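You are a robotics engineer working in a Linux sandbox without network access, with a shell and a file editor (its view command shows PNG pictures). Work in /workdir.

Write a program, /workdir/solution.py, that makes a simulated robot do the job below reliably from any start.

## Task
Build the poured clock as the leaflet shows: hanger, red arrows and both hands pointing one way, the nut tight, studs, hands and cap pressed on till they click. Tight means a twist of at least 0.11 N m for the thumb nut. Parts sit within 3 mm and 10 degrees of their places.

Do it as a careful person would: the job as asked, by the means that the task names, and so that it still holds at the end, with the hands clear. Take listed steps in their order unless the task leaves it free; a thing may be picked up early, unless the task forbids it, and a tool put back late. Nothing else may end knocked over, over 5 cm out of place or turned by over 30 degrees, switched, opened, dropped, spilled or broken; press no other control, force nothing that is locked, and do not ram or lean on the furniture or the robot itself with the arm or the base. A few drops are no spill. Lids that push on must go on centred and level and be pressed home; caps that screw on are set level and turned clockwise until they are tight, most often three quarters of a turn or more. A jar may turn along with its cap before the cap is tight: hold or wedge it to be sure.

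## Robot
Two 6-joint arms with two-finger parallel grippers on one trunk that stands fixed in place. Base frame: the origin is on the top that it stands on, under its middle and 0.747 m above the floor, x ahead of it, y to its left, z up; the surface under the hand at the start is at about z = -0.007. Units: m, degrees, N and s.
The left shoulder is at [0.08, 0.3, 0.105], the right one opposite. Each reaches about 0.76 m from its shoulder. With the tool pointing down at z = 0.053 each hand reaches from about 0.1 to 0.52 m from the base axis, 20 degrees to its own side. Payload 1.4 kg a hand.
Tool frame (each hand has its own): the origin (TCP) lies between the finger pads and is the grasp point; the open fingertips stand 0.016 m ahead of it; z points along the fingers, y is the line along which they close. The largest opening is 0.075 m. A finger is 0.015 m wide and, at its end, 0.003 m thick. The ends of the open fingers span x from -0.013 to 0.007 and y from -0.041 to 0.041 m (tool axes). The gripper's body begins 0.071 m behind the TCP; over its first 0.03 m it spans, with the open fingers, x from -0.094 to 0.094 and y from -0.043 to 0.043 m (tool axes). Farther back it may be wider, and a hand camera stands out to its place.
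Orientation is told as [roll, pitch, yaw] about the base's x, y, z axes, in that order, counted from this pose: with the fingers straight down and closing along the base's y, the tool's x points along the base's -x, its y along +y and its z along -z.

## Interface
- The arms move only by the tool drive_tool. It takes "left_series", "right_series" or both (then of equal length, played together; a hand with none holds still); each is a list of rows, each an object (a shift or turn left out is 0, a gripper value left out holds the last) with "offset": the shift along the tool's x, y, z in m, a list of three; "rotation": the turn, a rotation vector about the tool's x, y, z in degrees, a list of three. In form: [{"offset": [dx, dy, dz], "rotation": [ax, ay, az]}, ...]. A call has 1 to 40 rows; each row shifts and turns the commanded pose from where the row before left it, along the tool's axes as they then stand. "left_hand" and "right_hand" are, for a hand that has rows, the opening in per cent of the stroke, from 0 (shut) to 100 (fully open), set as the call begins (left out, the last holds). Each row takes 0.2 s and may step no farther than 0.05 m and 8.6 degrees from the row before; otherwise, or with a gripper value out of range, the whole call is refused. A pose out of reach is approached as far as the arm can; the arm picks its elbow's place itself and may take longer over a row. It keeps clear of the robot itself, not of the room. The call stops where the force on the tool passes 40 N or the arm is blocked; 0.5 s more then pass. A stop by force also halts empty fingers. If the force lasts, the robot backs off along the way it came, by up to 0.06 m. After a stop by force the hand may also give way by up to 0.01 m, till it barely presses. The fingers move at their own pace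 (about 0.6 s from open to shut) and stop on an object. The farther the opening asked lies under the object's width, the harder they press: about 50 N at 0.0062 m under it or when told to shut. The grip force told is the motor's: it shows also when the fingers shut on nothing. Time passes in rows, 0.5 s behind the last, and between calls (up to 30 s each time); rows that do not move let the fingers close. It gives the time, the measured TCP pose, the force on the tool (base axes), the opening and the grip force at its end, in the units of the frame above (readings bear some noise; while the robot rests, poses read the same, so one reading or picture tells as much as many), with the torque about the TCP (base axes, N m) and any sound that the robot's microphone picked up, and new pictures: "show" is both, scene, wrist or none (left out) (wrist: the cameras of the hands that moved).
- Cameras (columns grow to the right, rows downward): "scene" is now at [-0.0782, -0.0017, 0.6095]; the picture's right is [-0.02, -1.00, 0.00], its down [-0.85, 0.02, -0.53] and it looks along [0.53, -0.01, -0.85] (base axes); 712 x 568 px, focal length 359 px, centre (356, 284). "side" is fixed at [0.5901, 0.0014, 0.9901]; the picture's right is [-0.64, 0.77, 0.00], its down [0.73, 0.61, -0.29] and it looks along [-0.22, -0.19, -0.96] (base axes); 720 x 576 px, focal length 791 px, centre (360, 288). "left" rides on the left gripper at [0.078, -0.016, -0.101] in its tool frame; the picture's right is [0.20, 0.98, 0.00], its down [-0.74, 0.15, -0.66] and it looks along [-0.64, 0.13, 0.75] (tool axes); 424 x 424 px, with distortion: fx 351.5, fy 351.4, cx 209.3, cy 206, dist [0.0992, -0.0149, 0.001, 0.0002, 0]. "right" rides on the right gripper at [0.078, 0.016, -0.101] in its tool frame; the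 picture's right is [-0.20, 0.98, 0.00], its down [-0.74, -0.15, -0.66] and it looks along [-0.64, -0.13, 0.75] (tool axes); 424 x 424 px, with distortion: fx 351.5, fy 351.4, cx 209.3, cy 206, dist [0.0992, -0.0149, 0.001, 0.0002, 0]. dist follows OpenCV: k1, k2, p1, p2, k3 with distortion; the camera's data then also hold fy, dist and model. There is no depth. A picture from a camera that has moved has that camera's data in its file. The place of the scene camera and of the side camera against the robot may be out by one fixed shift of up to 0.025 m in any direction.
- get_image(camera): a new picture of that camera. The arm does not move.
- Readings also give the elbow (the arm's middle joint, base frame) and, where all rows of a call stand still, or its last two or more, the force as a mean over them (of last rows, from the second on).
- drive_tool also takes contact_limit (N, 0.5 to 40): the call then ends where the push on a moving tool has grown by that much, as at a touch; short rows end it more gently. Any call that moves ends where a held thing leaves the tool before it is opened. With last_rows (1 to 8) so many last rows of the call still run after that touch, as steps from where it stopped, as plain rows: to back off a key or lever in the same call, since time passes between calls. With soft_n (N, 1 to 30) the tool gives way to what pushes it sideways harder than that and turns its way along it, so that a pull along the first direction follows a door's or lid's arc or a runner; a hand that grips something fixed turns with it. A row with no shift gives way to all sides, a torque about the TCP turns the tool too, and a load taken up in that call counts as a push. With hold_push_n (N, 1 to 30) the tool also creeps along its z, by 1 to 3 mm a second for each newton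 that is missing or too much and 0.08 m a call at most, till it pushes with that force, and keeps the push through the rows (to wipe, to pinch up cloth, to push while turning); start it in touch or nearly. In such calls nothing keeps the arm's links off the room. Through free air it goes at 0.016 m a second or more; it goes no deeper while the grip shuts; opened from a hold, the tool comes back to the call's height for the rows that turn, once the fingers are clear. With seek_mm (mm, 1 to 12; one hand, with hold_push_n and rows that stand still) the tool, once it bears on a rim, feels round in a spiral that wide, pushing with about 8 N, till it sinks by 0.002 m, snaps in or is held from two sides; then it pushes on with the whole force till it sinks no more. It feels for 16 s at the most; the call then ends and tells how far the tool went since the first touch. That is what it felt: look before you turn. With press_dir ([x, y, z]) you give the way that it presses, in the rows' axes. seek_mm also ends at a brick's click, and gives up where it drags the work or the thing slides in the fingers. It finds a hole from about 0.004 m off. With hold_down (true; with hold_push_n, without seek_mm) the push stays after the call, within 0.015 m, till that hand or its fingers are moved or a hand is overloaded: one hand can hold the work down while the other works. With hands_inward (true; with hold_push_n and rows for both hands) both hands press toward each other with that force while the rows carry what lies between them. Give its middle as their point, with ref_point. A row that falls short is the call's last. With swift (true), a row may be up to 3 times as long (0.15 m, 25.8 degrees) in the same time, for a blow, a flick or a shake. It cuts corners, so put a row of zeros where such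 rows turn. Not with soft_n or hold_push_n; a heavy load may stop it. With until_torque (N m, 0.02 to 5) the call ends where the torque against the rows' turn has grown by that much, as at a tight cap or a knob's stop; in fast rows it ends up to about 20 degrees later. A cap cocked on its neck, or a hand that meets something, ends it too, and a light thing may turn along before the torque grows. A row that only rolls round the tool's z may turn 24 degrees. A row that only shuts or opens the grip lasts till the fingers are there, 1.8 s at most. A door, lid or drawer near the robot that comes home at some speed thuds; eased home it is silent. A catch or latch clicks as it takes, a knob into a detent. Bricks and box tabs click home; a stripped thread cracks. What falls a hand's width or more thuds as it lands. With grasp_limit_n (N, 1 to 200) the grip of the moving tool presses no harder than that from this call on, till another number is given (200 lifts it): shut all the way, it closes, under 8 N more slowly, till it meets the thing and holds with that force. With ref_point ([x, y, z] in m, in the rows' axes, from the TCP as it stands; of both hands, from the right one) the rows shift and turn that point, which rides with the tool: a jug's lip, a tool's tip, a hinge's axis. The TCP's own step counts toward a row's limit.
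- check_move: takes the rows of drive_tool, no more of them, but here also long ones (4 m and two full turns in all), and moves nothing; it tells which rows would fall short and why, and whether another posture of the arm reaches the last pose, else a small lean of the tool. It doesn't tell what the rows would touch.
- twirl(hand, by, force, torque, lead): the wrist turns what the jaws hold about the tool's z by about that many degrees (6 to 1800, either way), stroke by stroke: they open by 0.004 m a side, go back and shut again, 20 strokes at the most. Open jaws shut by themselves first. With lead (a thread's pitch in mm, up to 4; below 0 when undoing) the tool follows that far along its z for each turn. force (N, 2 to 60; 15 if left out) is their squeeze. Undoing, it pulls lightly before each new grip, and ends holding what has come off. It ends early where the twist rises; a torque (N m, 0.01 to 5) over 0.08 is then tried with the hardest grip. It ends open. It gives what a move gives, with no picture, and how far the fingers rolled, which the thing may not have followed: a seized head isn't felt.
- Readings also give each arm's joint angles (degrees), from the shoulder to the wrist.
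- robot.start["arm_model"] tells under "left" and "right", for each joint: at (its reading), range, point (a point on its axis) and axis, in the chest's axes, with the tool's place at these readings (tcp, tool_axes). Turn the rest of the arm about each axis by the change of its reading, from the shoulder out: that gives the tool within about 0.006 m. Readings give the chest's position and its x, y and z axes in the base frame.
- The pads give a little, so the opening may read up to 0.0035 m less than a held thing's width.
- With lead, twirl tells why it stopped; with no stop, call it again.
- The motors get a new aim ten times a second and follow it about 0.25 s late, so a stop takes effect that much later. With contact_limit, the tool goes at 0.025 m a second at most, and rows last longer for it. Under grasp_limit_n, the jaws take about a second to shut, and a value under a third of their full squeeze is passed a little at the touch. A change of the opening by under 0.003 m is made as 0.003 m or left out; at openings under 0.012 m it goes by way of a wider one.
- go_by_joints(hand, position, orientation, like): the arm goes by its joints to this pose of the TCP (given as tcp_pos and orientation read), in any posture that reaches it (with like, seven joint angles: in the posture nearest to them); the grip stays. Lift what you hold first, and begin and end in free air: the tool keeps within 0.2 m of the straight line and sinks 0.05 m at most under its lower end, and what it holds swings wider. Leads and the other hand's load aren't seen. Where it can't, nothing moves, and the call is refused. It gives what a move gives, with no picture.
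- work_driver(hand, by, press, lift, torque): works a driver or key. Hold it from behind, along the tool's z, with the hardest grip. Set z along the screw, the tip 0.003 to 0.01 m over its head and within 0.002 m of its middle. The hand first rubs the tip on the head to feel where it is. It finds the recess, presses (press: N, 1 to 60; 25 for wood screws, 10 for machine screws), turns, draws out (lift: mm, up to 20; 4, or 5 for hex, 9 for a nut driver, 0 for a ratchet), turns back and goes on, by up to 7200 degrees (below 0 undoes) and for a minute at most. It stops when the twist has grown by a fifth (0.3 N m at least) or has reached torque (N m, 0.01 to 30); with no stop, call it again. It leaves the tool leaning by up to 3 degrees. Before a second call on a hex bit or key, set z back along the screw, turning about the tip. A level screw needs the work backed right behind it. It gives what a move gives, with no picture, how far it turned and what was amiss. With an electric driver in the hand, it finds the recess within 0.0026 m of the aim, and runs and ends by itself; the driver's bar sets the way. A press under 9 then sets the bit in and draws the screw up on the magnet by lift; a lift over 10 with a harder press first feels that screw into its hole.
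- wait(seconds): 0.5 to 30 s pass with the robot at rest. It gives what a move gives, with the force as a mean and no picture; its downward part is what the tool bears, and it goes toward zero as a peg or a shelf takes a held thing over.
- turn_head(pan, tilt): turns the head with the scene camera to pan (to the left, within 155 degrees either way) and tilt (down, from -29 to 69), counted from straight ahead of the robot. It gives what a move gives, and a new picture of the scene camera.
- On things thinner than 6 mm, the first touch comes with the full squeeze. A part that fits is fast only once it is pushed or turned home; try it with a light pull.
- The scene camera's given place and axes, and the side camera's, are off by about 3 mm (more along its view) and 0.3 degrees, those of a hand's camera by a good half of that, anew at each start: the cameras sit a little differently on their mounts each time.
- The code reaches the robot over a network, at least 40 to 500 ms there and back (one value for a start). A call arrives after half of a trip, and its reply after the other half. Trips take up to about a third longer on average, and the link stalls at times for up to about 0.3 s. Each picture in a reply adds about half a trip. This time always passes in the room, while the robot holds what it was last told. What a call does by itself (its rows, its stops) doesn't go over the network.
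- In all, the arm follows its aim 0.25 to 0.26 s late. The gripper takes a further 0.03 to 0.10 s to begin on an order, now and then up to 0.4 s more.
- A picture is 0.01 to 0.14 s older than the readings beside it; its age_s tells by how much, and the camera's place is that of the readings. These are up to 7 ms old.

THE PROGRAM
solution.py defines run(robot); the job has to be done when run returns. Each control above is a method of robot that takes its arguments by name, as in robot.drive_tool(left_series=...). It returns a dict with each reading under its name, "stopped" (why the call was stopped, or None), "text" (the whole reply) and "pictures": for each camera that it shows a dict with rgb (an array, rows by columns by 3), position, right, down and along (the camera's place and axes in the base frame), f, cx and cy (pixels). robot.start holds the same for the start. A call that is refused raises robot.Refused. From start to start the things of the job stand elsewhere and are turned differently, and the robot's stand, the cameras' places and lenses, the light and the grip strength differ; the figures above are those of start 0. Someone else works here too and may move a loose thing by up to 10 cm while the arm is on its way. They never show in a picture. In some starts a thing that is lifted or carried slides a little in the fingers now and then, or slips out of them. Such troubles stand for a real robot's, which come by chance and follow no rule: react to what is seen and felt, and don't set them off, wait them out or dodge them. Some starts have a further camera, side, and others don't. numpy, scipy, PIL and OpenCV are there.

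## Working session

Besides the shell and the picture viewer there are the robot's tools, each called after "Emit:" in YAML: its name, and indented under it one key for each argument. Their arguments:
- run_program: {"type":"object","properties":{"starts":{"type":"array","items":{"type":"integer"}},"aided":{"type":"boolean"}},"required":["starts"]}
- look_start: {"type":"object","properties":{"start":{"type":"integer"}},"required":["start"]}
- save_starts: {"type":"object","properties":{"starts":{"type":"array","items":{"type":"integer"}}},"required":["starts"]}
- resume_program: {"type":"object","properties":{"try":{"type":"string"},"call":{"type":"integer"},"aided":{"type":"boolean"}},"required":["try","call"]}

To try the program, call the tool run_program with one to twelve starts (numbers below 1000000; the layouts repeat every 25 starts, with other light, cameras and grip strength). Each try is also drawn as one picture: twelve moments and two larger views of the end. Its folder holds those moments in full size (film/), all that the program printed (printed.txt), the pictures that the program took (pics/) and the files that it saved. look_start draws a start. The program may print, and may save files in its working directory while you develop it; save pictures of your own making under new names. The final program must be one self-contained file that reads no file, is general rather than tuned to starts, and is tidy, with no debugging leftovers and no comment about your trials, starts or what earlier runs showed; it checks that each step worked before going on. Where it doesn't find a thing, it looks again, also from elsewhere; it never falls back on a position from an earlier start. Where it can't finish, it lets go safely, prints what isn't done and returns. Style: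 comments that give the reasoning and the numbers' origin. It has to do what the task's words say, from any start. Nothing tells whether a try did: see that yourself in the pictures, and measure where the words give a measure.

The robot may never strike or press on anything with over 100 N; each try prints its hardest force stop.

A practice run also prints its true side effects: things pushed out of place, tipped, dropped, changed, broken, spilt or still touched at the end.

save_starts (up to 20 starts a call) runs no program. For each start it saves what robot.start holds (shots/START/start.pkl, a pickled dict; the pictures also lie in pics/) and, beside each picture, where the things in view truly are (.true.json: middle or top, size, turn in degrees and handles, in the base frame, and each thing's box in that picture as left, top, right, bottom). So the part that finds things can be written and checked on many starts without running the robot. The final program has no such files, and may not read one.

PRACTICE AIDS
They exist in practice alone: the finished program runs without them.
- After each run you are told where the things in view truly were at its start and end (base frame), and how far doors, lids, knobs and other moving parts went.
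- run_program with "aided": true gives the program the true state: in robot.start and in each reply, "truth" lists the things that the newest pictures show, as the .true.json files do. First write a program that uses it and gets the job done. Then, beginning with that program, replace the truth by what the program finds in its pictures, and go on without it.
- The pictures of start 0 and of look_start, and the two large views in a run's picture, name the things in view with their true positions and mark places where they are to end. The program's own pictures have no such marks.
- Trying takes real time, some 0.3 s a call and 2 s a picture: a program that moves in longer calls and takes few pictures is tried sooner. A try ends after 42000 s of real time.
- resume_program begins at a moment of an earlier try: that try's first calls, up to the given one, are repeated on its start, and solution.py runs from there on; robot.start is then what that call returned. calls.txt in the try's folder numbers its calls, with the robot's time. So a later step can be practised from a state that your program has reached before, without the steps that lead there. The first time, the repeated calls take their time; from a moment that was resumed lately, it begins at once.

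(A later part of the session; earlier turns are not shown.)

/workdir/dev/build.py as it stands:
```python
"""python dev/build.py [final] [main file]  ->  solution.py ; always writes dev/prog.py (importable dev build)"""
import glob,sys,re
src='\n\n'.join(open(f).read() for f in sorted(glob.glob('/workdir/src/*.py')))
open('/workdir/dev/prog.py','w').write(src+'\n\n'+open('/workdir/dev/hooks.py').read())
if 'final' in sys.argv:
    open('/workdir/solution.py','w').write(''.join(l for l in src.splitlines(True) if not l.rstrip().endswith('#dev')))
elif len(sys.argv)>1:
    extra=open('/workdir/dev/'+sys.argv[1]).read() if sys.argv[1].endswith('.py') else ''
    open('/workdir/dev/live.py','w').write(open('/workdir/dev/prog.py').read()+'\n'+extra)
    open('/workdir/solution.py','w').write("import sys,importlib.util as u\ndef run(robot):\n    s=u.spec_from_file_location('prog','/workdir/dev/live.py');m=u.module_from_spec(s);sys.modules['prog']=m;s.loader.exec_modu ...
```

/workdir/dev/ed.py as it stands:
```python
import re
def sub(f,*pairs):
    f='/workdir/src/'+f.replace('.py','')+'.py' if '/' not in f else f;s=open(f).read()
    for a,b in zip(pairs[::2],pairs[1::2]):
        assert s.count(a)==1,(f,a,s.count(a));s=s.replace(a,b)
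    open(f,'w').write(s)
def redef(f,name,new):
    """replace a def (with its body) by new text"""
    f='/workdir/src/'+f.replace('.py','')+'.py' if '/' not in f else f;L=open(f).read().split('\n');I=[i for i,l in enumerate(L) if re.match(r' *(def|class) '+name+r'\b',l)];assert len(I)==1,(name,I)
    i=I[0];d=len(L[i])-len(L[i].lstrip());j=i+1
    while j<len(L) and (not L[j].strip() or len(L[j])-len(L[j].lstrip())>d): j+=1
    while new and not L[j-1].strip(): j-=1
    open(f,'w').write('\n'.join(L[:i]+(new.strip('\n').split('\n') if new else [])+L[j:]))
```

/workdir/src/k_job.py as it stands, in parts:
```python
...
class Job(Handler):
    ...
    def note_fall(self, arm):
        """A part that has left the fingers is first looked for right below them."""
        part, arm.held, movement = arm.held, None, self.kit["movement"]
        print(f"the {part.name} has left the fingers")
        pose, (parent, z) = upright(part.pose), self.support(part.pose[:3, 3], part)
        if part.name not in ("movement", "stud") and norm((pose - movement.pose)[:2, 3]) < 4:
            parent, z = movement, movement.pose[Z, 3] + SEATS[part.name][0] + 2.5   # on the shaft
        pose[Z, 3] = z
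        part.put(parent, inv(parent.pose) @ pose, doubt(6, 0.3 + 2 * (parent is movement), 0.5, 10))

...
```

```bash
cd /workdir; cat src/h_search.py; grep -n "def support" -A28 src/*.py
```

```text
# ------------------------------------------------------------------ finding the kit

BIG = ("holder", "board", "dial", "movement")       # the head camera can make these out
PANS = (0, 40, -40)                                 # together these views take in the table


class Finder(Mover):
    def __init__(self, robot):
        super().__init__(robot)
        self.kit = {name: self.new(name) for name in SHAPES if name != "stud"}
        self.studs = [self.new("stud") for _ in range(4)]
        for name, (x, y, angle) in ON_BOARD.items():
            self.kit[name].put(self.kit["board"], shift(x, y, 18) @ turn(Z, angle),
                               doubt(0.6, 0.15, 0.3, 1))
        self.specks = []                # where small parts may be: odds against, name, point
        self.tried = []                 # and the places that have been looked at
        self.failed = []                # arms and tool poses with which taking the part went wrong
        self.done = []                  # the parts that are in their places
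        self.pulled = False             # the board has been pulled nearer
        self.unsure = False             # something went wrong, so things may have moved

    def calibrate_camera(self, arm):
        """The fingers' outline tells how the camera sits on the gripper."""
        picture = self.picture(arm)
        fingers = Thing(self.belief, "fingers", finger_outline(arm.opening))
        fingers.put(arm, np.eye(4), doubt(0.05, 0.05))
        log_picture(self, picture)  #dev
        picture.clear[:] = 1
        return self.fit(picture, fingers)

    def head_picture(self, pan, tilt=52):
        self.head.loosen(doubt(0, 0, 0.05, 0.03))
        return self.picture(None, self.robot.turn_head(pan=pan, tilt=tilt)["pictures"]["scene"])

    def look(self, arm):
        """A hand's camera sees the dial that it holds edge on, so the head looks too."""
        seen = set()
        if arm.held is self.kit["dial"]:
            x, y, _ = arm.held.middle
            pan, tilt = np.arctan2([y, 570], [x + 80, np.hypot(x + 80, y)]) / DEG
            picture = self.head_picture(5 * round(pan / 5), min(5 * round(tilt / 5), 65))
            seen = self.observe(picture, BIG[:3])
        return seen | super().look(arm)

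    def survey(self):
        """Finds everything. Both hands look at the big things, which calibrates the arms."""
        for arm in self.arms:
            self.calibrate_camera(arm)
            arm.drive(self.route(arm, PARKED, STROKE)[0], 24)
            self.calibrate_camera(arm)
        pictures = [self.head_picture(pan) for pan in PANS]
        self.note_top(pictures)
        big, sure = [self.kit[name] for name in BIG], set()
        for picture, thing in itertools.product(pictures, big):
            if not thing.parent:
                self.find(picture, thing)
        leaflet = self.kit["leaflet"]   # no hand looks at it, so the best picture has to do
        self.find(max(pictures, key=lambda picture: self.find(picture, leaflet)), leaflet)
        self.note_top(pictures)         # the leaflet tells where the walls are
        for arm, (thing, roll) in itertools.product(self.arms, zip(big, (0, 50, -50, 0))):
            if thing.parent and (norm(thing.pose[:2, 3] - arm.axis) < 620 or thing is big[0]):
                seen = self.view(thing.pose[:3, 3], 270, roll=roll, arms=[arm])
                sure |= {other for other in big if self.is_shown(other, seen)}
        for thing in big:
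            if thing not in sure:
                self.locate(thing)
        self.note_top(pictures)         # the head camera's shift is known by now
        self.note_puck()
        for picture, knob in itertools.product(pictures, (self.studs[0], self.kit["cap"])):
            self.note_specks(picture, knob)
        log("specks", [(round(a, 1), b, c.round()) for a, b, c in self.specks])  #dev
        for knob in self.studs + [self.kit["cap"]]:
            with contextlib.suppress(Trouble):      # it is looked for again when it is needed
                self.locate(knob)
        log_truth(*big)  #dev

    def note_puck(self):
        """The dial lies on a puck, which it hides."""
        self.kit["puck"].put(self.kit["dial"], shift(z=-35), doubt(2))
        self.kit["puck"].hand_over(self.table)

    def is_shown(self, thing, seen):
        """Whether the things just seen bear out where this one is. A begun clock speaks for
        the holder, which it hides and of which the leaflet has drawings."""
        if thing.name == "holder" and self.done:
            return any(other.name in BIG and other.rests_on(thing) for other in seen)
        return thing in seen and self.read_arrow(self.last, thing)

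    def confirm(self, thing, arm=None):
        """Whether a close view, first from where that arm is, shows the thing in its place.
        The last two are from its sides, since the shaft can hide an arrow or a blade."""
        if arm and self.is_shown(thing, self.look(arm)):
            return True
        distance, sides = 270 if thing.name in BIG else 175, thing.pose[:3, :2].T
        return any(self.is_shown(thing, self.view(thing.middle, distance, slant, across=across))
                   for slant, across in zip((35, 55, 20, 40), [*np.zeros((2, 3)), *sides]))

    def lookouts(self, near):
        """Pictures from ever farther afield: round a point, by the head, all over the table."""
        views = [(near, distance, 30) for distance in (230, 400) if near is not None] + [None]
        views += [(thing.middle * (1 + 60 / norm(thing.middle)), 250, 20)    # hidden from the head
                  for thing in self.placed() if thing.name in BIG and thing.root is thing]
        for reach, angles in ((150, (-90, -45, 0, 45, 90)), (480, (-45, 0, 45, 90))):
            for arm, angle in itertools.product(self.arms, angles):
                spot = arm.axis + reach * turn(Z, arm.side * angle * DEG)[:2, X]
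                views.append(([*spot, 0], 400, 30, 0, [arm]))
        for view in views:
            if view is None:
                for arm in self.arms:
                    self.park(arm)
                yield from map(self.head_picture, PANS)
            elif self.on_top(view[0]):
                self.view(*view)
                if self.last:
                    yield self.last

    def locate(self, thing):
        """Makes sure of where a thing is: someone may have moved it, or it may have fallen."""
        if thing.root is not thing:
            self.locate(thing.root)
        may_topple = thing.name in KNOBS and thing.root is not self.kit["holder"]
        self.sought = thing
        in_place, self.sought = thing.parent and not may_topple and self.confirm(thing), None
        if in_place:
            return
        near, thing.parent = thing.middle if thing.parent else None, None
        if near is not None:
            self.specks, self.tried = [(0, thing.name, near)] * may_topple, []
        if self.try_specks(thing):
            return
        for picture in self.lookouts(near):
            if thing.name not in BIG:
                self.note_specks(picture, thing)
                if self.try_specks(thing):
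                    return
            elif self.find(picture, thing) and self.confirm(thing):
                if thing.name == "dial":
                    self.note_puck()
                log_truth(thing)  #dev
                return
            thing.parent = None
        raise Trouble(f"the {thing.name} is nowhere to be seen")

    def find_specks(self, picture, thing):
        """Patches of a small part's colour and size that nothing known accounts for: the odds
        against each, and its place."""
        relief, view, placed = self.relief(), inv(picture.camera.pose), self.placed()
        colour, known, dial = thing.shape.spots[0, 3], [], self.kit["dial"]
        for other, pose in placed.items():
            spots = other.shape.spots
            known.append(apply(pose, spots[(spots[:, 3] == colour) & (spots[:, 4] > 0), :3]))
        known = picture.project(apply(view, np.concatenate(known)))
        robot = self.robot_shape()
        if isinstance(picture.camera.parent, Arm):      # the head's pictures have the arms masked
            for hull in self.arm_hulls(self.arms[0])[:3] + self.arm_hulls(self.arms[1])[:3]:
                robot.solid(hull)
        blockers = [(robot, np.eye(4))] + [(other.shape, pose) for other, pose in placed.items()
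                                           if other.name == "leaflet"]
        for pixel, area in zip(*picture.patches(thing)):
            ray = picture.on_level(np.tile(pixel, (23, 1)), self.table.pose[Z, 3] + np.c_[52:6:-2])
            # It may lie on anything that the ray passes closely over, or on the table behind.
            ground = relief.height(ray, 0)
            likely = np.diff(ray[:, Z] - 9.1 < ground, prepend=0) > 0
            likely[-1] = ground[-1] < self.table.pose[Z, 3] + 1
            for point in ray[likely]:
                scale = picture.focal[0] / apply(view, point[None])[0, Z]
                size = area / scale ** 2 / ConvexHull(thing.shape.corners[:, :2]).volume / 1.27
                # On the dial, the smallest patches are its pattern.
                if (0.08 < size < 3.5 and self.on_top(point)
                        and (norm(known - pixel, axis=1) > 6 * scale + 3).all()
                        and not hidden(point[None], picture.camera.pose[:3, 3], blockers)
                        and (size > 0.35 or self.support(point, thing)[0] is not dial)):
                    yield abs(np.log(size)) + min((point - ray[-1])[Z] / 16, 1), point

    def note_specks(self, picture, thing):
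        for odds, point in self.find_specks(picture, thing):
            odds += 1.5 * sum(norm(point - place) < 14 for place in self.tried)
            if odds < 3.3:
                self.specks.append((odds, thing.name, point))

    def speck_near(self, thing, point, within):
        """The place of a patch like the thing in the newest picture, if one is near the point."""
        specks = [(odds + norm(place - point) / 10, *place)
                  for odds, place in (self.find_specks(self.last, thing) if self.last else [])
                  if norm(place - point) < within and odds < 2]
        return specks and min(specks)[1:]

    def try_specks(self, thing):
        """Looks at the likeliest places. A drop of paint can pass for a knob from one side,
        and a knob on its side for an upright one, so a look from elsewhere decides."""
        for _ in range(10):
            specks = [speck for speck in self.specks if speck[1] == thing.name]
            if not specks:
                break
            point = min(specks, key=lambda speck: speck[0])[2]
            self.specks = [speck for speck in self.specks
                           if speck[1] != thing.name or norm(speck[2] - point) > 14]
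            self.tried.append(point)
            self.view(point, 170, 25)
            if place := self.speck_near(thing, point, 25):
                favours = self.identify(thing, np.array(place))
            elif self.last:             # someone may have moved it in the meantime
                self.note_specks(self.last, thing)
            if thing.parent:
                point, thing.parent = thing.middle, None
                for slant, roll in ((65, 60), (45, -60)):       # the first may show it in shadow
                    self.view(point, 140, slant, roll)
                    if self.last:
                        self.identify(thing, point, favours)
                    if thing.parent:
                        log_truth(thing)  #dev
                        return True
                    if not self.speck_near(thing, point, 8):
                        break
        return False

    def tell_ends(self, knob):
        """Only from its side can one see which way round a knob lies."""
        point, axis, parent = knob.middle, knob.pose[:3, Z], knob.parent
        local, knob.parent = knob.within(parent), None
        self.view(point, 150, 25, across=axis)
        if self.last:
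            self.identify(knob, point)
        if not knob.parent:
            knob.put(parent, local, doubt(1.5, 0.15, 0.3, 10, local))
        log_truth(knob)  #dev

    def identify(self, thing, point, favours=0.0):
        """Places the thing if the newest picture shows it in line with the point, lying in any
        way. Gives how much worse than the best each of the ways fits."""
        pixel = self.last.project(apply(inv(self.last.camera.pose), point[None]))
        (parent, z), choices = self.support(point, thing), []
        length = np.ptp(thing.shape.corners[:, Y])
        for lying in resting_poses(thing):
            middle = apply(lying, thing.shape.middle[None])[0]
            spot = self.last.on_level(pixel, z + middle[Z])[0, :2]
            place = upright(inv(parent.pose) @ shift(*spot, z))
            any_way = thing.name in ROUND and abs(lying[Z, Z]) > 0.9
            sigmas = doubt(length / 7, 0.15, 0.3, 0 if any_way else 15, lying)
            choices += [(parent, place @ turn(Z, angle * DEG) @ shift(*-middle[:2]) @ lying, sigmas)
                        for angle in range(0, 360, 360 if any_way else 30)]
        for hole in HOLES if thing.name == "stud" and parent is self.kit["dial"] else []:
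            if norm((parent.pose @ hole)[:2, 3] - point[:2]) < 9:
                cocked = shift(-2.4, 0, 4.3) @ turn(Y, 32 * DEG)        # with its pin in the hole
                choices += [(parent, hole @ way @ cocked, doubt(1, 1, 7))
                            for way in turn(Z, np.arange(0, 360, 45) * DEG)]
        favours = np.resize(favours, len(choices))
        if thing.name in KNOBS:
            # Seen end on, one that lies looks like one that stands, as most of them do.
            ups = [local[Z, Z] for _, local, _ in choices]
            favours += np.interp(ups, (-1, -0.7, 0, 0.9, 1), (0.08, -0.05, 0, 0, 0.12))
        merits = self.try_poses(self.last, thing, choices, favours)
        if merits.max() < (1.6 if thing.name in KNOBS else 1.05):
            thing.parent = None
        return np.maximum(merits - merits.max(), -0.3)

    def support(self, point, without):
        """What a small thing at this place lies on, and the height of that."""
        best = self.table, self.table.pose[Z, 3]
        for thing, pose in self.placed().items():
            if thing.name in (*BIG, "puck") and thing is not without and thing.rests_on(self.table):
                for planes, corners in thing.shape.solids:
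                    top = corners[:, Z].max()
                    inside = planes @ [*apply(inv(pose), point[None])[0, :2], top - 1, 1]
                    wide = np.ptp(corners[:, :2], axis=0).min() > 20
                    if wide and inside.max() < 0 and pose[Z, 3] + top > best[1]:
                        best = thing, pose[Z, 3] + top
        return best
src/h_search.py:257:    def support(self, point, without):
src/h_search.py-258-        """What a small thing at this place lies on, and the height of that."""
src/h_search.py-259-        best = self.table, self.table.pose[Z, 3]
src/h_search.py-260-        for thing, pose in self.placed().items():
src/h_search.py-261-            if thing.name in (*BIG, "puck") and thing is not without and thing.rests_on(self.table):
src/h_search.py-262-                for planes, corners in thing.shape.solids:
src/h_search.py-263-                    top = corners[:, Z].max()
src/h_search.py-264-                    inside = planes @ [*apply(inv(pose), point[None])[0, :2], top - 1, 1]
src/h_search.py-265-                    wide = np.ptp(corners[:, :2], axis=0).min() > 20
src/h_search.py-266-                    if wide and inside.max() < 0 and pose[Z, 3] + top > best[1]:
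src/h_search.py-267-                        best = thing, pose[Z, 3] + top
src/h_search.py-268-        return best
```

```bash
cd /workdir/dev; ./E <<'X'
from ed import *
sub('k_job.py','''        if part.name not in ("movement", "stud") and norm((pose - movement.pose)[:2, 3]) < 4:
''','''        if parent is self.kit["puck"]:          # it can't be looked for, as the dial hides it
            parent = self.table
        if part.name not in ("movement", "stud") and norm((pose - movement.pose)[:2, 3]) < 4:
''')
X
ls ../runs/107_start266/ck; grep -n -i "checkpoint\|TROUBLE\|ck " ../runs/107_start266/log.txt | cut -c1-160 | head -30; cat resume.txt; cat hooks.py | head -120
```

```text
106.pkl
123.pkl
134.pkl
159.pkl
170.pkl
284.pkl
355.pkl
416.pkl
53.pkl
64.pkl
75.pkl
85.pkl
57:plan movement right lean 0 way 0 tip 0 cost 0.7 pick 0.3 1 stations
90:plan hanger right lean 36 way 0 tip 0 cost 3.1 pick 0.6 1 stations
104:TROUBLE the fingers have only the very top of the hanger
105:== trouble call 85 real 143s cpu 21s
114:plan hanger right lean 36 way 0 tip 0 cost 6.3 pick 0.6 1 stations
159:plan rubber washer right lean 20 way 3 tip 0 cost 1.7 pick 0.6 1 stations
217:plan dial left lean 90 way 35 tip 6 cost 5.5 pick 1.8 1 stations
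227:TROUBLE the left arm stopped: stopped in row 4 (left hand): the held thing left the tool; the commanded pose is now the measured one
228:== trouble call 170 real 268s cpu 34s
313:TROUBLE the puck is nowhere to be seen
314:== trouble call 284 real 385s cpu 49s
369:TROUBLE the puck is nowhere to be seen
370:== trouble call 355 real 457s cpu 58s
415:TROUBLE the puck is nowhere to be seen
416:== trouble call 416 real 514s cpu 65s
104_start220 263
# ---- dev hooks
import pickle,os,time,json,traceback,sys
np.set_printoptions(suppress=True,linewidth=200,precision=2)
cv2.setNumThreads(1)
class DEV: out=None;save=False;npic=0;last=None;ov=None;truth={};robot=None;line='';patience=3;F=12;until=None;t0=time.time()
def log(*a):
    flush_picture()
    if DEV.out: print(*a,file=DEV.out,flush=True)
def flush_picture():
    if DEV.line and DEV.out: print(f'   p{DEV.npic}:'+DEV.line,file=DEV.out,flush=True)
    if DEV.line and DEV.save and DEV.ov is not None: cv2.imwrite(f'ov/{DEV.npic:03d}.jpg',DEV.ov,[cv2.IMWRITE_JPEG_QUALITY,88])
    DEV.line=''
def log_picture(world,picture):
    if picture is DEV.last: return
    flush_picture();DEV.last=picture;DEV.npic+=1;DEV.line=' '
    DEV.ov=cv2.resize(picture.rgb[...,::-1],None,fx=2,fy=2,interpolation=cv2.INTER_CUBIC)
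    if DEV.save:
        os.makedirs('ov',exist_ok=True);arm=[a for a in world.arms if a.camera is picture.camera]
        pickle.dump((world,arm[0] if arm else None,DEV.robot.data[id(picture.rgb)]),open(f'ov/{DEV.npic:03d}.pkl','wb'))
def log_fit(picture,outline,share,colour,merit,mean,cov):
    t=outline.thing;d=t.belief.mean-mean;s=np.sqrt(np.diag(cov))+1e-9;m=np.sqrt(abs((d/s)@np.linalg.solve(cov/np.outer(s,s)+1e-9*np.eye(len(d)),d/s)))
    DEV.line+=f" {t.name[:4]}{'' if merit else '!'}({len(outline.edges)} {share:.2f} {colour:.1f} m{m:.1f})"
    if DEV.ov is not None and picture is DEV.last:
        for u in outline.trace(t.within(picture.camera))[0]:
            if abs(u).max()<2000: cv2.circle(DEV.ov,tuple(np.round(((u+.5)*2-.5)*16).astype(int)),13,(0,255,0) if merit else (255,0,255),-1,cv2.LINE_AA,4)
def extras(r): return {k:v for k,v in r.items() if not k.startswith(('left_','right_','chest','head','left j','right j')) and k not in('stopped','text','time','truth','pictures')}
def log_move(arm,n,options,r):
    if DEV.save:
        with open('moves.pkl','ab') as f: pickle.dump(dict(n=DEV.robot.n,rows=n,side=arm.side,aim=arm.aim,slack=arm.slack,cmd=joints_for(arm.side,arm.command),q=arm.joints,F=r[arm.name+'_ft_force'],T=r[arm.name+'_wrist_torque'],trim=arm.trim,t=r['time'],stopped=r['stopped']),f)
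    o={k:v for k,v in options.items() if k!='show'}
    log(f"  c{DEV.robot.n} {arm.name[0]} {n}r at",arm.pose[:3,3].round(1),'lag',(arm.command[:3,3]-arm.reading[:3,3]).round(1),'F',np.array(r[arm.name+'_ft_force']).round(0),f'op {arm.opening:.1f}',o or '',r['stopped'] or '',extras(r) or '')
class Proxy:
    def __init__(s,r): s.r=r;s.start=r.start;s.Refused=r.Refused;s.n=0;s.data={};s.note(r.start)
    def __reduce__(s): return (the_robot,())
    def note(s,r):
        for p in (r.get('pictures') or {}).values(): s.data[id(p['rgb'])]=p
        while len(s.data)>12: s.data.pop(next(iter(s.data)))
        if r.get('truth'): DEV.truth=r['truth']
    def __getattr__(s,k):
        f=getattr(s.r,k)
        def g(**a):
            s.n+=1;r=f(**a);s.note(r);return r
        return g
def the_robot(): return DEV.robot
def log_truth(*things):
    for t in things:
        c=[o for o in DEV.truth if o['name'].endswith(t.name)]
        if c:
            p=apply(t.pose,(t.shape.corners.min(0)+t.shape.corners.max(0))[None]/2)[0];o=min(c,key=lambda o:norm(np.array(o['centre'])*1e3-p))
            log('   TRUE',t.name,np.array(o['centre'])*1e3,'z',np.array(o['foot_top_z'])*1e3,'yaw',o['yaw'],'tilt',o.get('tilt'),'| est',p.round(1),f'yaw {yaw_of(t.pose)/DEG:.1f} tilt {tilt_of(t.pose)/DEG:.1f}')
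def checkpoint(job,tag):
    log(f'== {tag} call {DEV.robot.n} real {time.time()-DEV.t0:.0f}s cpu {time.process_time():.0f}s')
    os.makedirs('ck',exist_ok=True);pickle.dump((job,DEV.npic),open(f'ck/{DEV.robot.n}.pkl','wb'))
def upgrade(job):
    for t in job.things: t.shape=SHAPES[t.name]
    job.__dict__.setdefault('pulled',False);job.__dict__.setdefault('sought',None)
    for o in [job]+job.arms: o.robot=DEV.robot
    if not hasattr(job,'walls'): job.walls=Relief(-np.inf);job.walls.heights[:,job.beyond_walls]=2000
    return job
Relief.__getstate__=lambda s:np.packbits(s.heights>1000)
Relief.__setstate__=lambda s,b:setattr(s,'heights',np.float32(np.where(np.unpackbits(b).reshape(3,*Relief.SIZE),2000,-np.inf)))
def dev_run(robot):
    DEV.robot=Proxy(robot);DEV.out=open('log.txt','w');DEV.save=True;job=None
    if robot.start.get('time',1)>0.5:
        import types;sys.modules['ck']=types.SimpleNamespace(NoRobot=type('N',(),{}))
        tr,n=open('/workdir/dev/resume.txt').read().split();DEV.robot.n=int(n);job,DEV.npic=pickle.load(open(f'/workdir/runs/{tr}/ck/{n}.pkl','rb'))
        upgrade(job)
    try: main(DEV.robot,job)
    except Exception: log(traceback.format_exc());print("CRASH",traceback.format_exc()[-100:])
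    log('end',DEV.robot.n,'calls',DEV.npic,'pictures',f'real {time.time()-DEV.t0:.0f}s cpu {time.process_time():.0f}s')
def main(robot,job):
    (job or Job(robot)).build()
Job.__getstate__=lambda s:{**s.__dict__,'last':None}
Thing.__getstate__=lambda s:{**s.__dict__,'shape':None}
```

```bash
cd /workdir; cat src/e_arm.py
```

```text
# ------------------------------------------------------------------ one arm

# Rough mass (kg) and centre of links 2 to 6, for the torque of their weight.
MASSES = [(1.4, (0, 0, 132)), (1.0, (-30, 0, 122)), (0.45, (-40, 0, 37)), (0.4, (0, 0, 0)),
          (0.7, (5, 0, 75))]
# Under that torque a joint droops by its backlash, which a small torque (N m) takes up, and by
# some give per N m. These were fitted to the hand cameras' pictures of things that stand still.
BACKLASH, TAKE_UP = 0.2 * DEG, np.repeat([0.5, 0.15], 3)
GIVE = DEG * np.repeat([0.045, 0.2], 3)
# How far else a joint may be from its reading: a fixed offset, a share of its droop, two terms
# that vary with its angle, and play, which is new after each move.
JOINT_DOUBT = np.array([DEG * np.repeat([0.8, 2.7], 3), [0.25] * 6, *[[0.2 * DEG] * 6] * 2])
PLAY = DEG * np.array([0.16, 0.08, 0.1, 0.16, 0.15, 0.15])
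FOOT_TILT = twist(DEG * np.array([0, 0, 0, 0.12, -0.95, 0]))    # from the same fit, for both arms
# Friction leaves each joint this far short of its command, so commands lead by as much. The
# lead builds up over the joint's first travel. Both were measured with small steps.
FRICTION = DEG * np.array([0.18, 0.28, 0.27, 0.20, 0.15, 0.20])
FRICTION_TRAVEL = DEG * np.array([0.17, 0.05, 0.05, 0.07, 0.05, 0.07])
STIFFNESS = 1000 * np.array([80, 80, 80, 10, 10, 10])   # N mm a radian, from pressing on a top
DIAL_WEIGHT = 0.8                       # N, from the arm's sag; the other parts hardly count
ROW_GRAIN = doubt(0.1, 0.1, 0.01, 0.01)     # finer parts of a row get lost on the way
MOST_TRIM = doubt(7, 7, 2, 2)           # more than friction explains; it would press with 4 N
PARKED = DEG * np.array([0, -26, 72, 78, 0, 0])     # high over its own foot, out of the head's view
# Sections of a finger: z, far x, inner and outer y from its pad. The near x is always 7.
FINGER = np.array([[14.5, -4, 0, 3], [-13, -28, 0.8, 7.5], [-45, -58, 3, 21], [-72, -84, 8, 27]])


def finger_hulls(opening, margin=0):
    return np.array([[(x, side * (opening / 2 + y), z) for z, far, inner, outer in FINGER
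                      for x in (far - margin, 7 + margin) for y in (inner - margin, outer + margin)]
                     for side in (-1, 1)])


def finger_points(opening):
    points = []
    for z in (14.5, 10, 5, -1, -8, -16, -25, -35, -45):
        far, inner, outer = (np.interp(-z, -FINGER[:, 0], FINGER[:, k]) for k in (1, 2, 3))
        ys = np.outer([-1, 1], opening / 2 + np.array([inner, outer])).ravel()
        points.append(at_height(grid(np.linspace(far, 7, 3 if z > 0 else 5), ys), z))
    return np.concatenate(points)


def body_points(side, opening):
    """The gripper behind its fingers: racks that slide out with them, motor and camera."""
    rack, half = opening / 2 + 25, max(43, opening / 2 + 28)
    motor = np.concatenate([at_height(circle(62, -44, 0, 8), z) for z in (-115, -142, -169, -195)])
    return np.r_[at_height(grid(np.linspace(-72, 7, 5), (-rack, rack)), -60),
                 at_height(grid(np.linspace(-93, 6, 6), np.linspace(-half, half, 5)), -71),
                 at_height(grid([-94], np.linspace(-half, half, 5)), -50),
                 at_height(grid((-93, -44, 6), (-half, half)), -88),
                 motor,
                 np.concatenate([at_height(circle(width, 80, -16 * side, 10), z)
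                                 for width, z in ((28, -88), (38, -100), (34, -122))]),
                 at_height(grid((10, 30, 50), (-10, 10)), -95)]


def arm_points(side, joints):
    """Points round the wrist's motors, the forearm and the elbow, in base axes."""
    links = link_poses(side, joints)
    wrist = np.array([*itertools.product((-105, -35), (-40, 40), (-35, 40, 105)),
                      *itertools.product([40], (-39, -13, 13, 39), range(-35, 106, 28))])
    forearm = np.array([*itertools.product((-85, -30), (-30, 30), (-10, 70, 150, 220)),
                        *itertools.product((-30, 30), (-36, 36), (-30, 30))])
    return np.concatenate([apply(links[3], wrist), apply(links[2], forearm)], -2)


class Arm:
    """Drives one arm by true poses, and is the frame of its tool."""

    def __init__(self, robot, belief, name):
        self.robot, self.belief, self.name = robot, belief, name
        self.side = side = 1 if name == "left" else -1
        self.axis = np.array([LINKS[0][0][X], side * ARM_Y])
        self.terms = belief.add(JOINT_DOUBT.ravel()).reshape(JOINT_DOUBT.shape)
        belief.mean[self.terms[1]] = 1
        self.play = belief.add(PLAY)
        self.foot = Frame(belief, None, shift(*self.axis) @ FOOT_TILT, doubt(3, 2, 0.18))
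        mount = shift(78, -16 * side, -101)
        mount[:3, :3] = Rotation.from_matrix(np.transpose([
            [0.203 * side, 0.979, 0], [-0.739, 0.153 * side, -0.656],
            [-0.6426, 0.133 * side, 0.7545]])).as_matrix()
        self.camera = Frame(belief, self, mount @ shift(z=-1.1), doubt(1, 2.1, 0.16, 0.16))
        self.held, self.clicked = None, False
        self.by_corners = False         # the held knob was lying, so only the very tips reach it
        self.joints = np.zeros(6)
        self.read(robot.start)
        self.restart()

    def restart(self):
        """After a stop, or a call that steers itself, the robot's command is where the arm is."""
        self.command, self.aim = self.reading, self.joints
        self.slack = self.trim = np.zeros(6)

    def resync(self):
        """In free air the arm is within a few millimetres of the robot's command, which the
        one kept here is eased toward. After a stop under load it may be far out."""
        error = untwist(inv(link_poses(self.side, self.aim)[6]) @ self.reading)
        self.command = self.command @ twist(error * (0.2 if (abs(error) < MOST_TRIM).all() else 1))

    def read(self, reply):
        self.reading = shift(*np.multiply(reply[self.name + "_tcp_pos"], 1000))
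        self.reading[:3, :3] = Rotation.from_euler(
            "xyz", reply[self.name + "_orientation"], degrees=True).as_matrix() @ DOWN[:3, :3]
        self.opening = 1000 * reply[self.name + "_opening"]
        self.clicked |= any(word in str(reply.get("heard")) for word in ("snap", "click"))
        self.leant = any(self.name in key and "leant" in key for key in reply)
        joints = joints_for(self.side, self.reading)
        kept = np.exp(-abs(joints - self.joints) / (0.6 * DEG) - 0.05)
        stretched = np.interp(joints[2] / DEG, (22, 32), (3, 1))    # the model is poorer there
        self.belief.fade(self.play, kept, stretched * PLAY * np.sqrt(1 - kept ** 2))
        self.joints, self.pattern, self.known = joints, self.patterns(joints), {}

    def patterns(self, joints):
        """What the terms of JOINT_DOUBT are multiplied by in a posture."""
        links = link_poses(self.side, joints)
        torque, mass, moment = np.zeros(joints.shape), 0, 0
        for k in range(5, 0, -1):
            mass += MASSES[k - 1][0]
            moment = moment + MASSES[k - 1][0] * (links[k] @ [*MASSES[k - 1][1], 1])[..., :3]
            lever = (moment - mass * links[k][..., :3, 3]) / 1000
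            axis = links[k][..., :3, LINKS[k][1]]
            torque[..., k] = (np.cross(lever, [0, 0, -9.81]) * axis).sum(-1)
        swing = joints - DEG * np.array([0, 20, 90, 60, 0, 0])      # from a usual posture
        droop = BACKLASH * np.tanh(torque / TAKE_UP) + GIVE * torque
        return np.stack([np.ones(joints.shape), droop, np.sin(swing), 1 - np.cos(swing)], -2)

    @property
    def true_joints(self):
        mean = self.belief.mean
        return self.joints + (self.pattern * mean[self.terms]).sum(0) + mean[self.play]

    @property
    def base(self):
        """Carries the model of the arm to where its foot truly stands."""
        return self.foot.pose @ shift(*-self.axis)

    def state(self):
        mean, joints = self.belief.mean, self.true_joints
        key = len(mean), *joints, *mean[self.foot.index]
            links = self.base @ link_poses(self.side, joints)
            axes = np.array([link[:3, axis] for link, (_, axis) in zip(links, LINKS)])
            screws = np.c_[np.cross(links[:6, :3, 3], axes), axes].T
            slopes = self.foot.state()[1]
            slopes[:, self.terms] = screws[:, None] * self.pattern
            slopes[:, self.play] = screws
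            self.known = {key: (links[6], slopes)}
        return tuple(part.copy() for part in self.known[key])

    @property
    def pose(self):
        return self.state()[0]

    @property
    def shape(self):
        left, right = finger_hulls(self.opening, 0.4)
        return Shape(99).solid(left).solid(right)

    @property
    def load(self):
        """The corners of the held part in tool axes."""
        return apply(self.held.within(self), self.held.shape.corners) if self.held else None

    @property
    def ranges(self):
        """The readings that the joints can take: the robot limits these, and the end stops
        limit the true angles."""
        offsets = self.belief.mean[self.terms[0]]
        return RANGES - [np.minimum(offsets, 0), np.maximum(offsets, 0)]

    def room(self, joints):
        """How far the joints are from their ends, and the elbow from straight; negative if out
        of reach."""
        low, high = self.ranges
        low[2] = STRAIGHT
        return np.nan_to_num(np.minimum(joints - low, high - joints).min(-1), nan=-1.0)

    def joints_at(self, tool):
        """The joint readings at which the tool truly has this pose."""
        true = joints = joints_for(self.side, inv(self.base) @ tool)
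        for _ in range(2):
            joints = true - (self.patterns(joints) * self.belief.mean[self.terms]).sum(-2)
        return joints

    def within_reach(self, tools):
        """Poses that lie just beyond the stretched arm are leant about the fingertips, by
        2.5 degrees at most, so that the wrist comes nearer to the shoulder."""
        for _ in range(5):
            beyond = np.isnan(self.joints_at(tools)).any(1, keepdims=True)
            axes = np.cross(-TCP, (inv(tools) @ [*self.axis, LINKS[0][0][Z], 1])[:, :3])
            axes /= norm(axes, axis=1, keepdims=True)
            leans = np.pad(0.5 * DEG * beyond * axes, [(0, 0), (3, 0)])
            tools = tools @ shift(z=12) @ twist(leans) @ shift(z=-12)
        return tools

    def tool_at(self, joints):
        joints = joints + (self.patterns(joints) * self.belief.mean[self.terms]).sum(-2)
        return self.base @ link_poses(self.side, joints)[6]

    def lead(self, postures, points, forces):
        """The joints are springs: their aims lead by this much to put out forces (base axes)
        at points of the tool."""
        links = self.base @ link_poses(self.side, postures)
        points = (links[6] @ points[..., None])[:, :3, 0]
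        return np.transpose([(np.cross(points - link[:, :3, 3], forces) * link[:, :3, axis]).sum(1)
                             for link, (_, axis) in zip(links, LINKS)]) / STIFFNESS

    def series(self, steps):
        return {self.name + "_series": [{"offset": (step[:3] / 1000).tolist(),
                                         "rotation": (step[3:] / DEG).tolist()} for step in steps]}

    def allows(self, postures):
        """Whether the robot, which keeps clear of itself, lets the arm take these postures."""
        postures = postures[np.isfinite(postures).all(1)]
        tools = link_poses(self.side, postures)[6]
        if (apply(tools, np.array([[0, 0, 0], -TCP]))[..., X] > 260).all():
            return True
        lead = np.linspace([self.aim, PARKED], [PARKED, postures[0]], 3, False, axis=1)
        tools = [self.command, *link_poses(self.side, lead.reshape(6, 6))[6], *tools]
        steps = [untwist(inv(a) @ b) for a, b in zip(tools, tools[1:])]
        try:
            text = self.robot.check_move(**self.series(steps))["text"]
        except self.robot.Refused:
            return False
        short = re.search(r"short: rows? [\d, to]*?(\d+) \(", text)
        log("   check", text[:90]) if "every" not in text else 0  #dev
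        return not short or int(short[1]) <= 6

    def can_reach(self, tool):
        joints = self.joints_at(tool)
        return self.room(joints) > 1.5 * DEG and self.allows(joints[None])

    def drive(self, postures, opening=None, skips=2, **options):
        """Moves through the joint readings, one to a row. The robot's command carries over
        from call to call, so it is kept here too."""
        if not np.isfinite(postures).all():
            raise Trouble(f"a pose is out of the {self.name} arm's reach")
        if opening is not None:
            options[self.name + "_hand"] = float(np.clip(100 * opening / STROKE, 0, 100))
        tools = link_poses(self.side, np.array([self.aim, *postures]))[6]
        postures = np.concatenate([
            np.linspace(start, end, 1 + len(between(*ends, 42, 7.8 * DEG)))[1:]
            for start, end, *ends in zip([self.aim, *postures], postures, tools, tools[1:])])
        ranges = self.ranges
        aims, commands, steps = [self.aim, *np.clip(postures[:40], *ranges)], [self.command], []
        weight = DIAL_WEIGHT if self.held and self.held.name == "dial" else 0
        leads = self.lead(postures[:40], np.array([0, 0, 68, 1]), [0, 0, weight])
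        for last, aim, lead in zip(aims, aims[1:], leads):
            self.slack = np.clip(self.slack + (aim - last) / FRICTION_TRAVEL, -1, 1)
            command = link_poses(self.side, np.clip(aim + lead + FRICTION * self.slack, *ranges))[6]
            step = untwist(inv(commands[-1]) @ command)
            # A row that would be too long is cut; the next one catches up.
            step /= max(1, norm(step[:3]) / 49, norm(step[3:]) / (8.5 * DEG))
            steps.append(ROW_GRAIN * np.round(step / ROW_GRAIN))
            commands.append(commands[-1] @ twist(steps[-1]))
        try:
            reply = self.robot.drive_tool(**self.series(steps), **options)
        except self.robot.Refused as refusal:
            raise Trouble(f"the robot refused a move: {refusal}") from refusal
        self.aim, self.command, count = aims[-1], commands[-1], len(steps)
        self.read(reply)
        log_move(self, count, options, reply)  #dev
        reach = " ".join(str(reply[key]) for key in reply if "out of reach" in key)
        short = re.search(r"row (\d+): ([^;]*); short by ([\d.]+) m and ([\d.]+) deg", reach)
        if reply["stopped"] or reach and not short:
            self.restart()
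            raise Stopped(f"the {self.name} arm stopped: {reply['stopped'] or reach}")
        if short:
            # The call ended part way through that row. A degree counts like 4 mm.
            count, step = int(short[1]), steps[int(short[1]) - 1]
            missing = min(1, (1000 * float(short[3]) + 4 * float(short[4]))
                          / (norm(step[:3]) + 4 * norm(step[3:]) / DEG + 1e-9))
            self.aim = aims[count] + missing * (aims[count - 1] - aims[count])
            self.command = commands[count - 1] @ twist((1 - missing) * step)
            if abs(self.aim - postures[-1]).max() < 2.5 * DEG:
                return
            if not skips or count == len(postures):
                raise Stopped(f"the {self.name} arm fell short: {short[2]}")
        if count < len(postures):
            self.drive(postures[count:], None, skips - bool(short), **options)

    def follow(self, poses, free=True, **options):
        """Moves through true poses. If the tool is free, what it is off its aim is partly sag
        and partly chance, and most of it is trimmed away; else it is a push, and is not."""
        if free:
            error = untwist(inv(self.pose) @ self.tool_at(self.aim))
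            self.trim = np.clip(0.7 * self.trim + 0.3 * error, -MOST_TRIM, MOST_TRIM)
        tools = self.within_reach(np.array([*poses, poses[-1]]) @ twist(self.trim))
        self.drive(self.joints_at(tools), **options)

    def push(self, point, forces, turns=(0, 0, 0), start=None):
        """Pushes with these forces, one to a row, at a point that touches something, while the
        tool turns about it by these rotation vectors (all in base axes)."""
        turns = twist(np.pad(np.broadcast_to(turns, np.shape(forces)), [(0, 0), (3, 0)]))
        tool = self.tool_at(self.joints if start is None else start)
        tools = self.within_reach(shift(*point) @ turns @ shift(*-point) @ tool)
        postures = joints_for(self.side, inv(self.base) @ tools)
        self.drive(self.joints_at(tools) + self.lead(postures, inv(tools) @ [*point, 1], forces))

    def move(self, goal, step=12.0, **options):
        self.follow(between(self.pose, goal, step), **options)

    def set_opening(self, opening, **options):
        self.slack = np.zeros(6)        # else the hand would creep on meanwhile
        self.drive([self.aim] * 3, opening, **options)


def between(start, end, step=20.0, turn_step=7 * DEG):
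    """Poses along the straight way from one pose to another, without the first."""
    way = end[:3, 3] - start[:3, 3]
    swing = untwist(inv(start) @ end) * [0, 0, 0, 1, 1, 1]
    count = int(np.ceil(max(norm(way) / step, norm(swing) / turn_step, 1e-9)))
    return np.array([shift(*way * k / count) @ start @ twist(swing * k / count)
                     for k in range(1, count + 1)])
```

```bash
cd /workdir/dev; ./E <<'X'
from ed import *
sub('k_job.py','''        if parent is self.kit["puck"]:          # it can't be looked for, as the dial hides it
            parent = self.table
''','''        if part.name == "dial":                 # it hides the puck, which can't be looked for
            parent = self.table
''')
X
echo "107_start266 159" > resume.txt; python build.py run; sed -n 210,232p ../runs/107_start266/log.txt | cut -c1-220
```

```text
   off [-0.15 -0.98  6.73]
  c157 r 3r at [ 352.7 -191.7   51.1] lag [ 0.5  0.3 -0.1] F [ 0. -0. -0.] op 36.9 {'right_hand': 49.333333333333336}  
  c158 r 13r at [ 351.8 -193.5  123. ] lag [0.8 1.3 1.9] F [ 1.  1. -1.] op 36.9   
   p73:  hold(267 0.88 1.0 m0.9) boar(230 0.91 0.8 m0.5) move(114 0.79 0.8 m1.9) move(112 0.76 0.8 m1.5) hang!(104 0.36 -0.2 m3.3) hang(111 0.88 -0.2 m2.2)* rubb(74 0.85 0.3 m1.1) rubb(74 0.85 0.3 m0.7) minu(44 0.93 0.6 
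   TRUE rubber washer [ 365. -192.   31.] z [29. 32.] yaw -88.0 tilt 0 | est [ 353.2 -191.8   31.7] yaw -8.4 tilt 0.4
== put rubber washer call 159 real 258s cpu 33s
  c161 r 9r at [ 259.1 -301.7  379.7] lag [-1.9  1.5  2. ] F [-1.  3. -4.] op 36.9   
plan dial left lean 90 way 35 tip 6 cost 5.5 pick 1.8 1 stations
  c164 l 16r at [205.1  33.3  59.1] lag [-4.6 -1.3  0.5] F [1. 0. 1.] op 32.1 {'left_hand': 42.666666666666664}  
   p74:  dial(209 0.98 0.9 m2.3) hold(131 0.91 0.8 m1.1) puck(17 0.82 0.5 m0.9) move(25 0.80 0.8 m1.1) stud(17 0.94 0.8 m0.9)
  c166 l 2r at [200.5  25.1  56.2] lag [-2.5 -1.6 -0.1] F [0. 0. 0.] op 32.1   
   p75:  dial(209 0.97 0.9 m1.1) hold(129 0.84 0.9 m0.8) puck(17 0.88 0.5 m0.5) stud(19 0.84 0.7 m1.1)
   miss [-0.02 -1.14  1.77]
  c168 l 4r at [192.9   1.   44.8] lag [-1.2 -0.8 -2.4] F [ 0. -0.  1.] op 32.1   
   p76:  dial(204 0.98 0.8 m1.5) hold(82 0.93 0.8 m1.0) stud(20 0.90 0.7 m0.7)
   miss [ 1.41 -0.   -0.95]
  c170 l 4r at [190.1  -6.5  73.9] lag [ 1.3 -1.8  3. ] F [ 0.  0. -2.] op 14.1 {'left_hand': 18.666666666666668} stopped in row 4 (left hand): the held thing left the tool; the commanded pose is now the measured one {'s
TROUBLE the left arm stopped: stopped in row 4 (left hand): the held thing left the tool; the commanded pose is now the measured one
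== trouble call 170 real 268s cpu 34s
  c171 l 3r at [190.5  -6.3  73.6] lag [-0.4 -0.3  0.3] F [ 0. -0. -0.] op 26.0 {'left_hand': 34.8}  
  c173 l 8r at [198.8  31.2  71.8] lag [ 2.  -0.3  2.3] F [-1. -1. -1.] op 26.0   
  c176 l 11r at [199.1  30.4 132.9] lag [0.9 1.1 2. ] F [ 0. -0. -1.] op 26.0   
  c178 l 13r at [256.7 299.7 375.4] lag [-0.4  1.   0.4] F [ 1. -2. -1.] op 26.0   
```

```bash
cd /workdir/dev; echo "107_start266 170" > resume.txt; cat t_until.py; python build.py run; cat ../solution.py
```

```text
DEV.until='stud'
import sys,importlib.util as u
def run(robot):
    s=u.spec_from_file_location('prog','/workdir/dev/live.py');m=u.module_from_spec(s);sys.modules['prog']=m;s.loader.exec_module(m);m.dev_run(robot)
```

Emit:
resume_program:
  try: "107_start266"
  call: 170
  aided: true

```text
start 266: the program ran to its end; ended at 613 s after 240 calls; force stops 0; side effects: none; picture: runs/108_start266/film.png
truly, at the start (base frame, m): clock holder middle [0.374, -0.182, 0.016], turned -39.0 degrees; clock movement middle [0.309, -0.321, 0.028], turned 53.0 degrees; steel hanger middle [0.645, -0.267, 0.018], turned -37.0 degrees; rubber washer middle [0.561, -0.378, 0.019], turned -127.0 degrees; poured dial middle [0.191, -0.06, 0.037], turned -95.0 degrees; steel washer middle [0.601, -0.408, 0.018], turned -127.0 degrees; thumb nut middle [0.641, -0.438, 0.021], turned -127.0 degrees; hour stud middle [0.371, -0.382, 0.006], turned -66.0 degrees; hour stud middle [0.248, -0.371, 0.006], turned -19.0 degrees; hour stud middle [0.405, -0.368, 0.006], turned -105.0 degrees; hour hand middle [0.708, -0.292, 0.02], turned 143.0 degrees; minute hand middle [0.739, -0.333, 0.02], turned 143.0 degrees; red cap middle [0.418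, -0.331, 0.005], turned -157.0 degrees; parts board middle [0.661, -0.346, 0.012], turned -37.0 degrees; leaflet middle [0.545, 0.028, 0.132], turned -44.0 degrees
truly, at the end (base frame, m): clock holder middle [0.374, -0.182, 0.016], turned -39.0 degrees; clock movement middle [0.365, -0.192, 0.04], turned -39.0 degrees; steel hanger middle [0.379, -0.173, 0.029], turned -36.0 degrees; rubber washer middle [0.365, -0.192, 0.031], turned -88.0 degrees; poured dial middle [0.191, -0.123, 0.027], turned -97.0 degrees; steel washer middle [0.601, -0.408, 0.018], turned -127.0 degrees; thumb nut middle [0.641, -0.438, 0.021], turned -127.0 degrees; hour stud middle [0.563, -0.173, 0.006], turned 151.0 degrees; hour stud middle [0.371, -0.382, 0.006], turned -66.0 degrees; hour stud middle [0.248, -0.371, 0.006], turned -19.0 degrees; hour stud middle [0.405, -0.368, 0.006], turned -105.0 degrees; hour hand middle [0.708, -0.292, 0.02], turned 143.0 degrees; minute hand middle [0.739, -0.333, 0.02], turned 143.0 degrees; red cap middle [0.418, -0.331, 0.005], turned -157.0 degrees; wooden puck middle [0.191, -0.06, 0.017], turned -135.0 degrees
the dial has left the fingers
the fingers did not close on the dial
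the dial has left the fingers
the dial is nowhere to be seen
the dial is nowhere to be seen
the dial is nowhere to be seen
Stopping: the dial could not be put in its place.
Not done: dial, steel washer, thumb nut, stud, stud, stud, stud, hour hand, minute hand, cap
```

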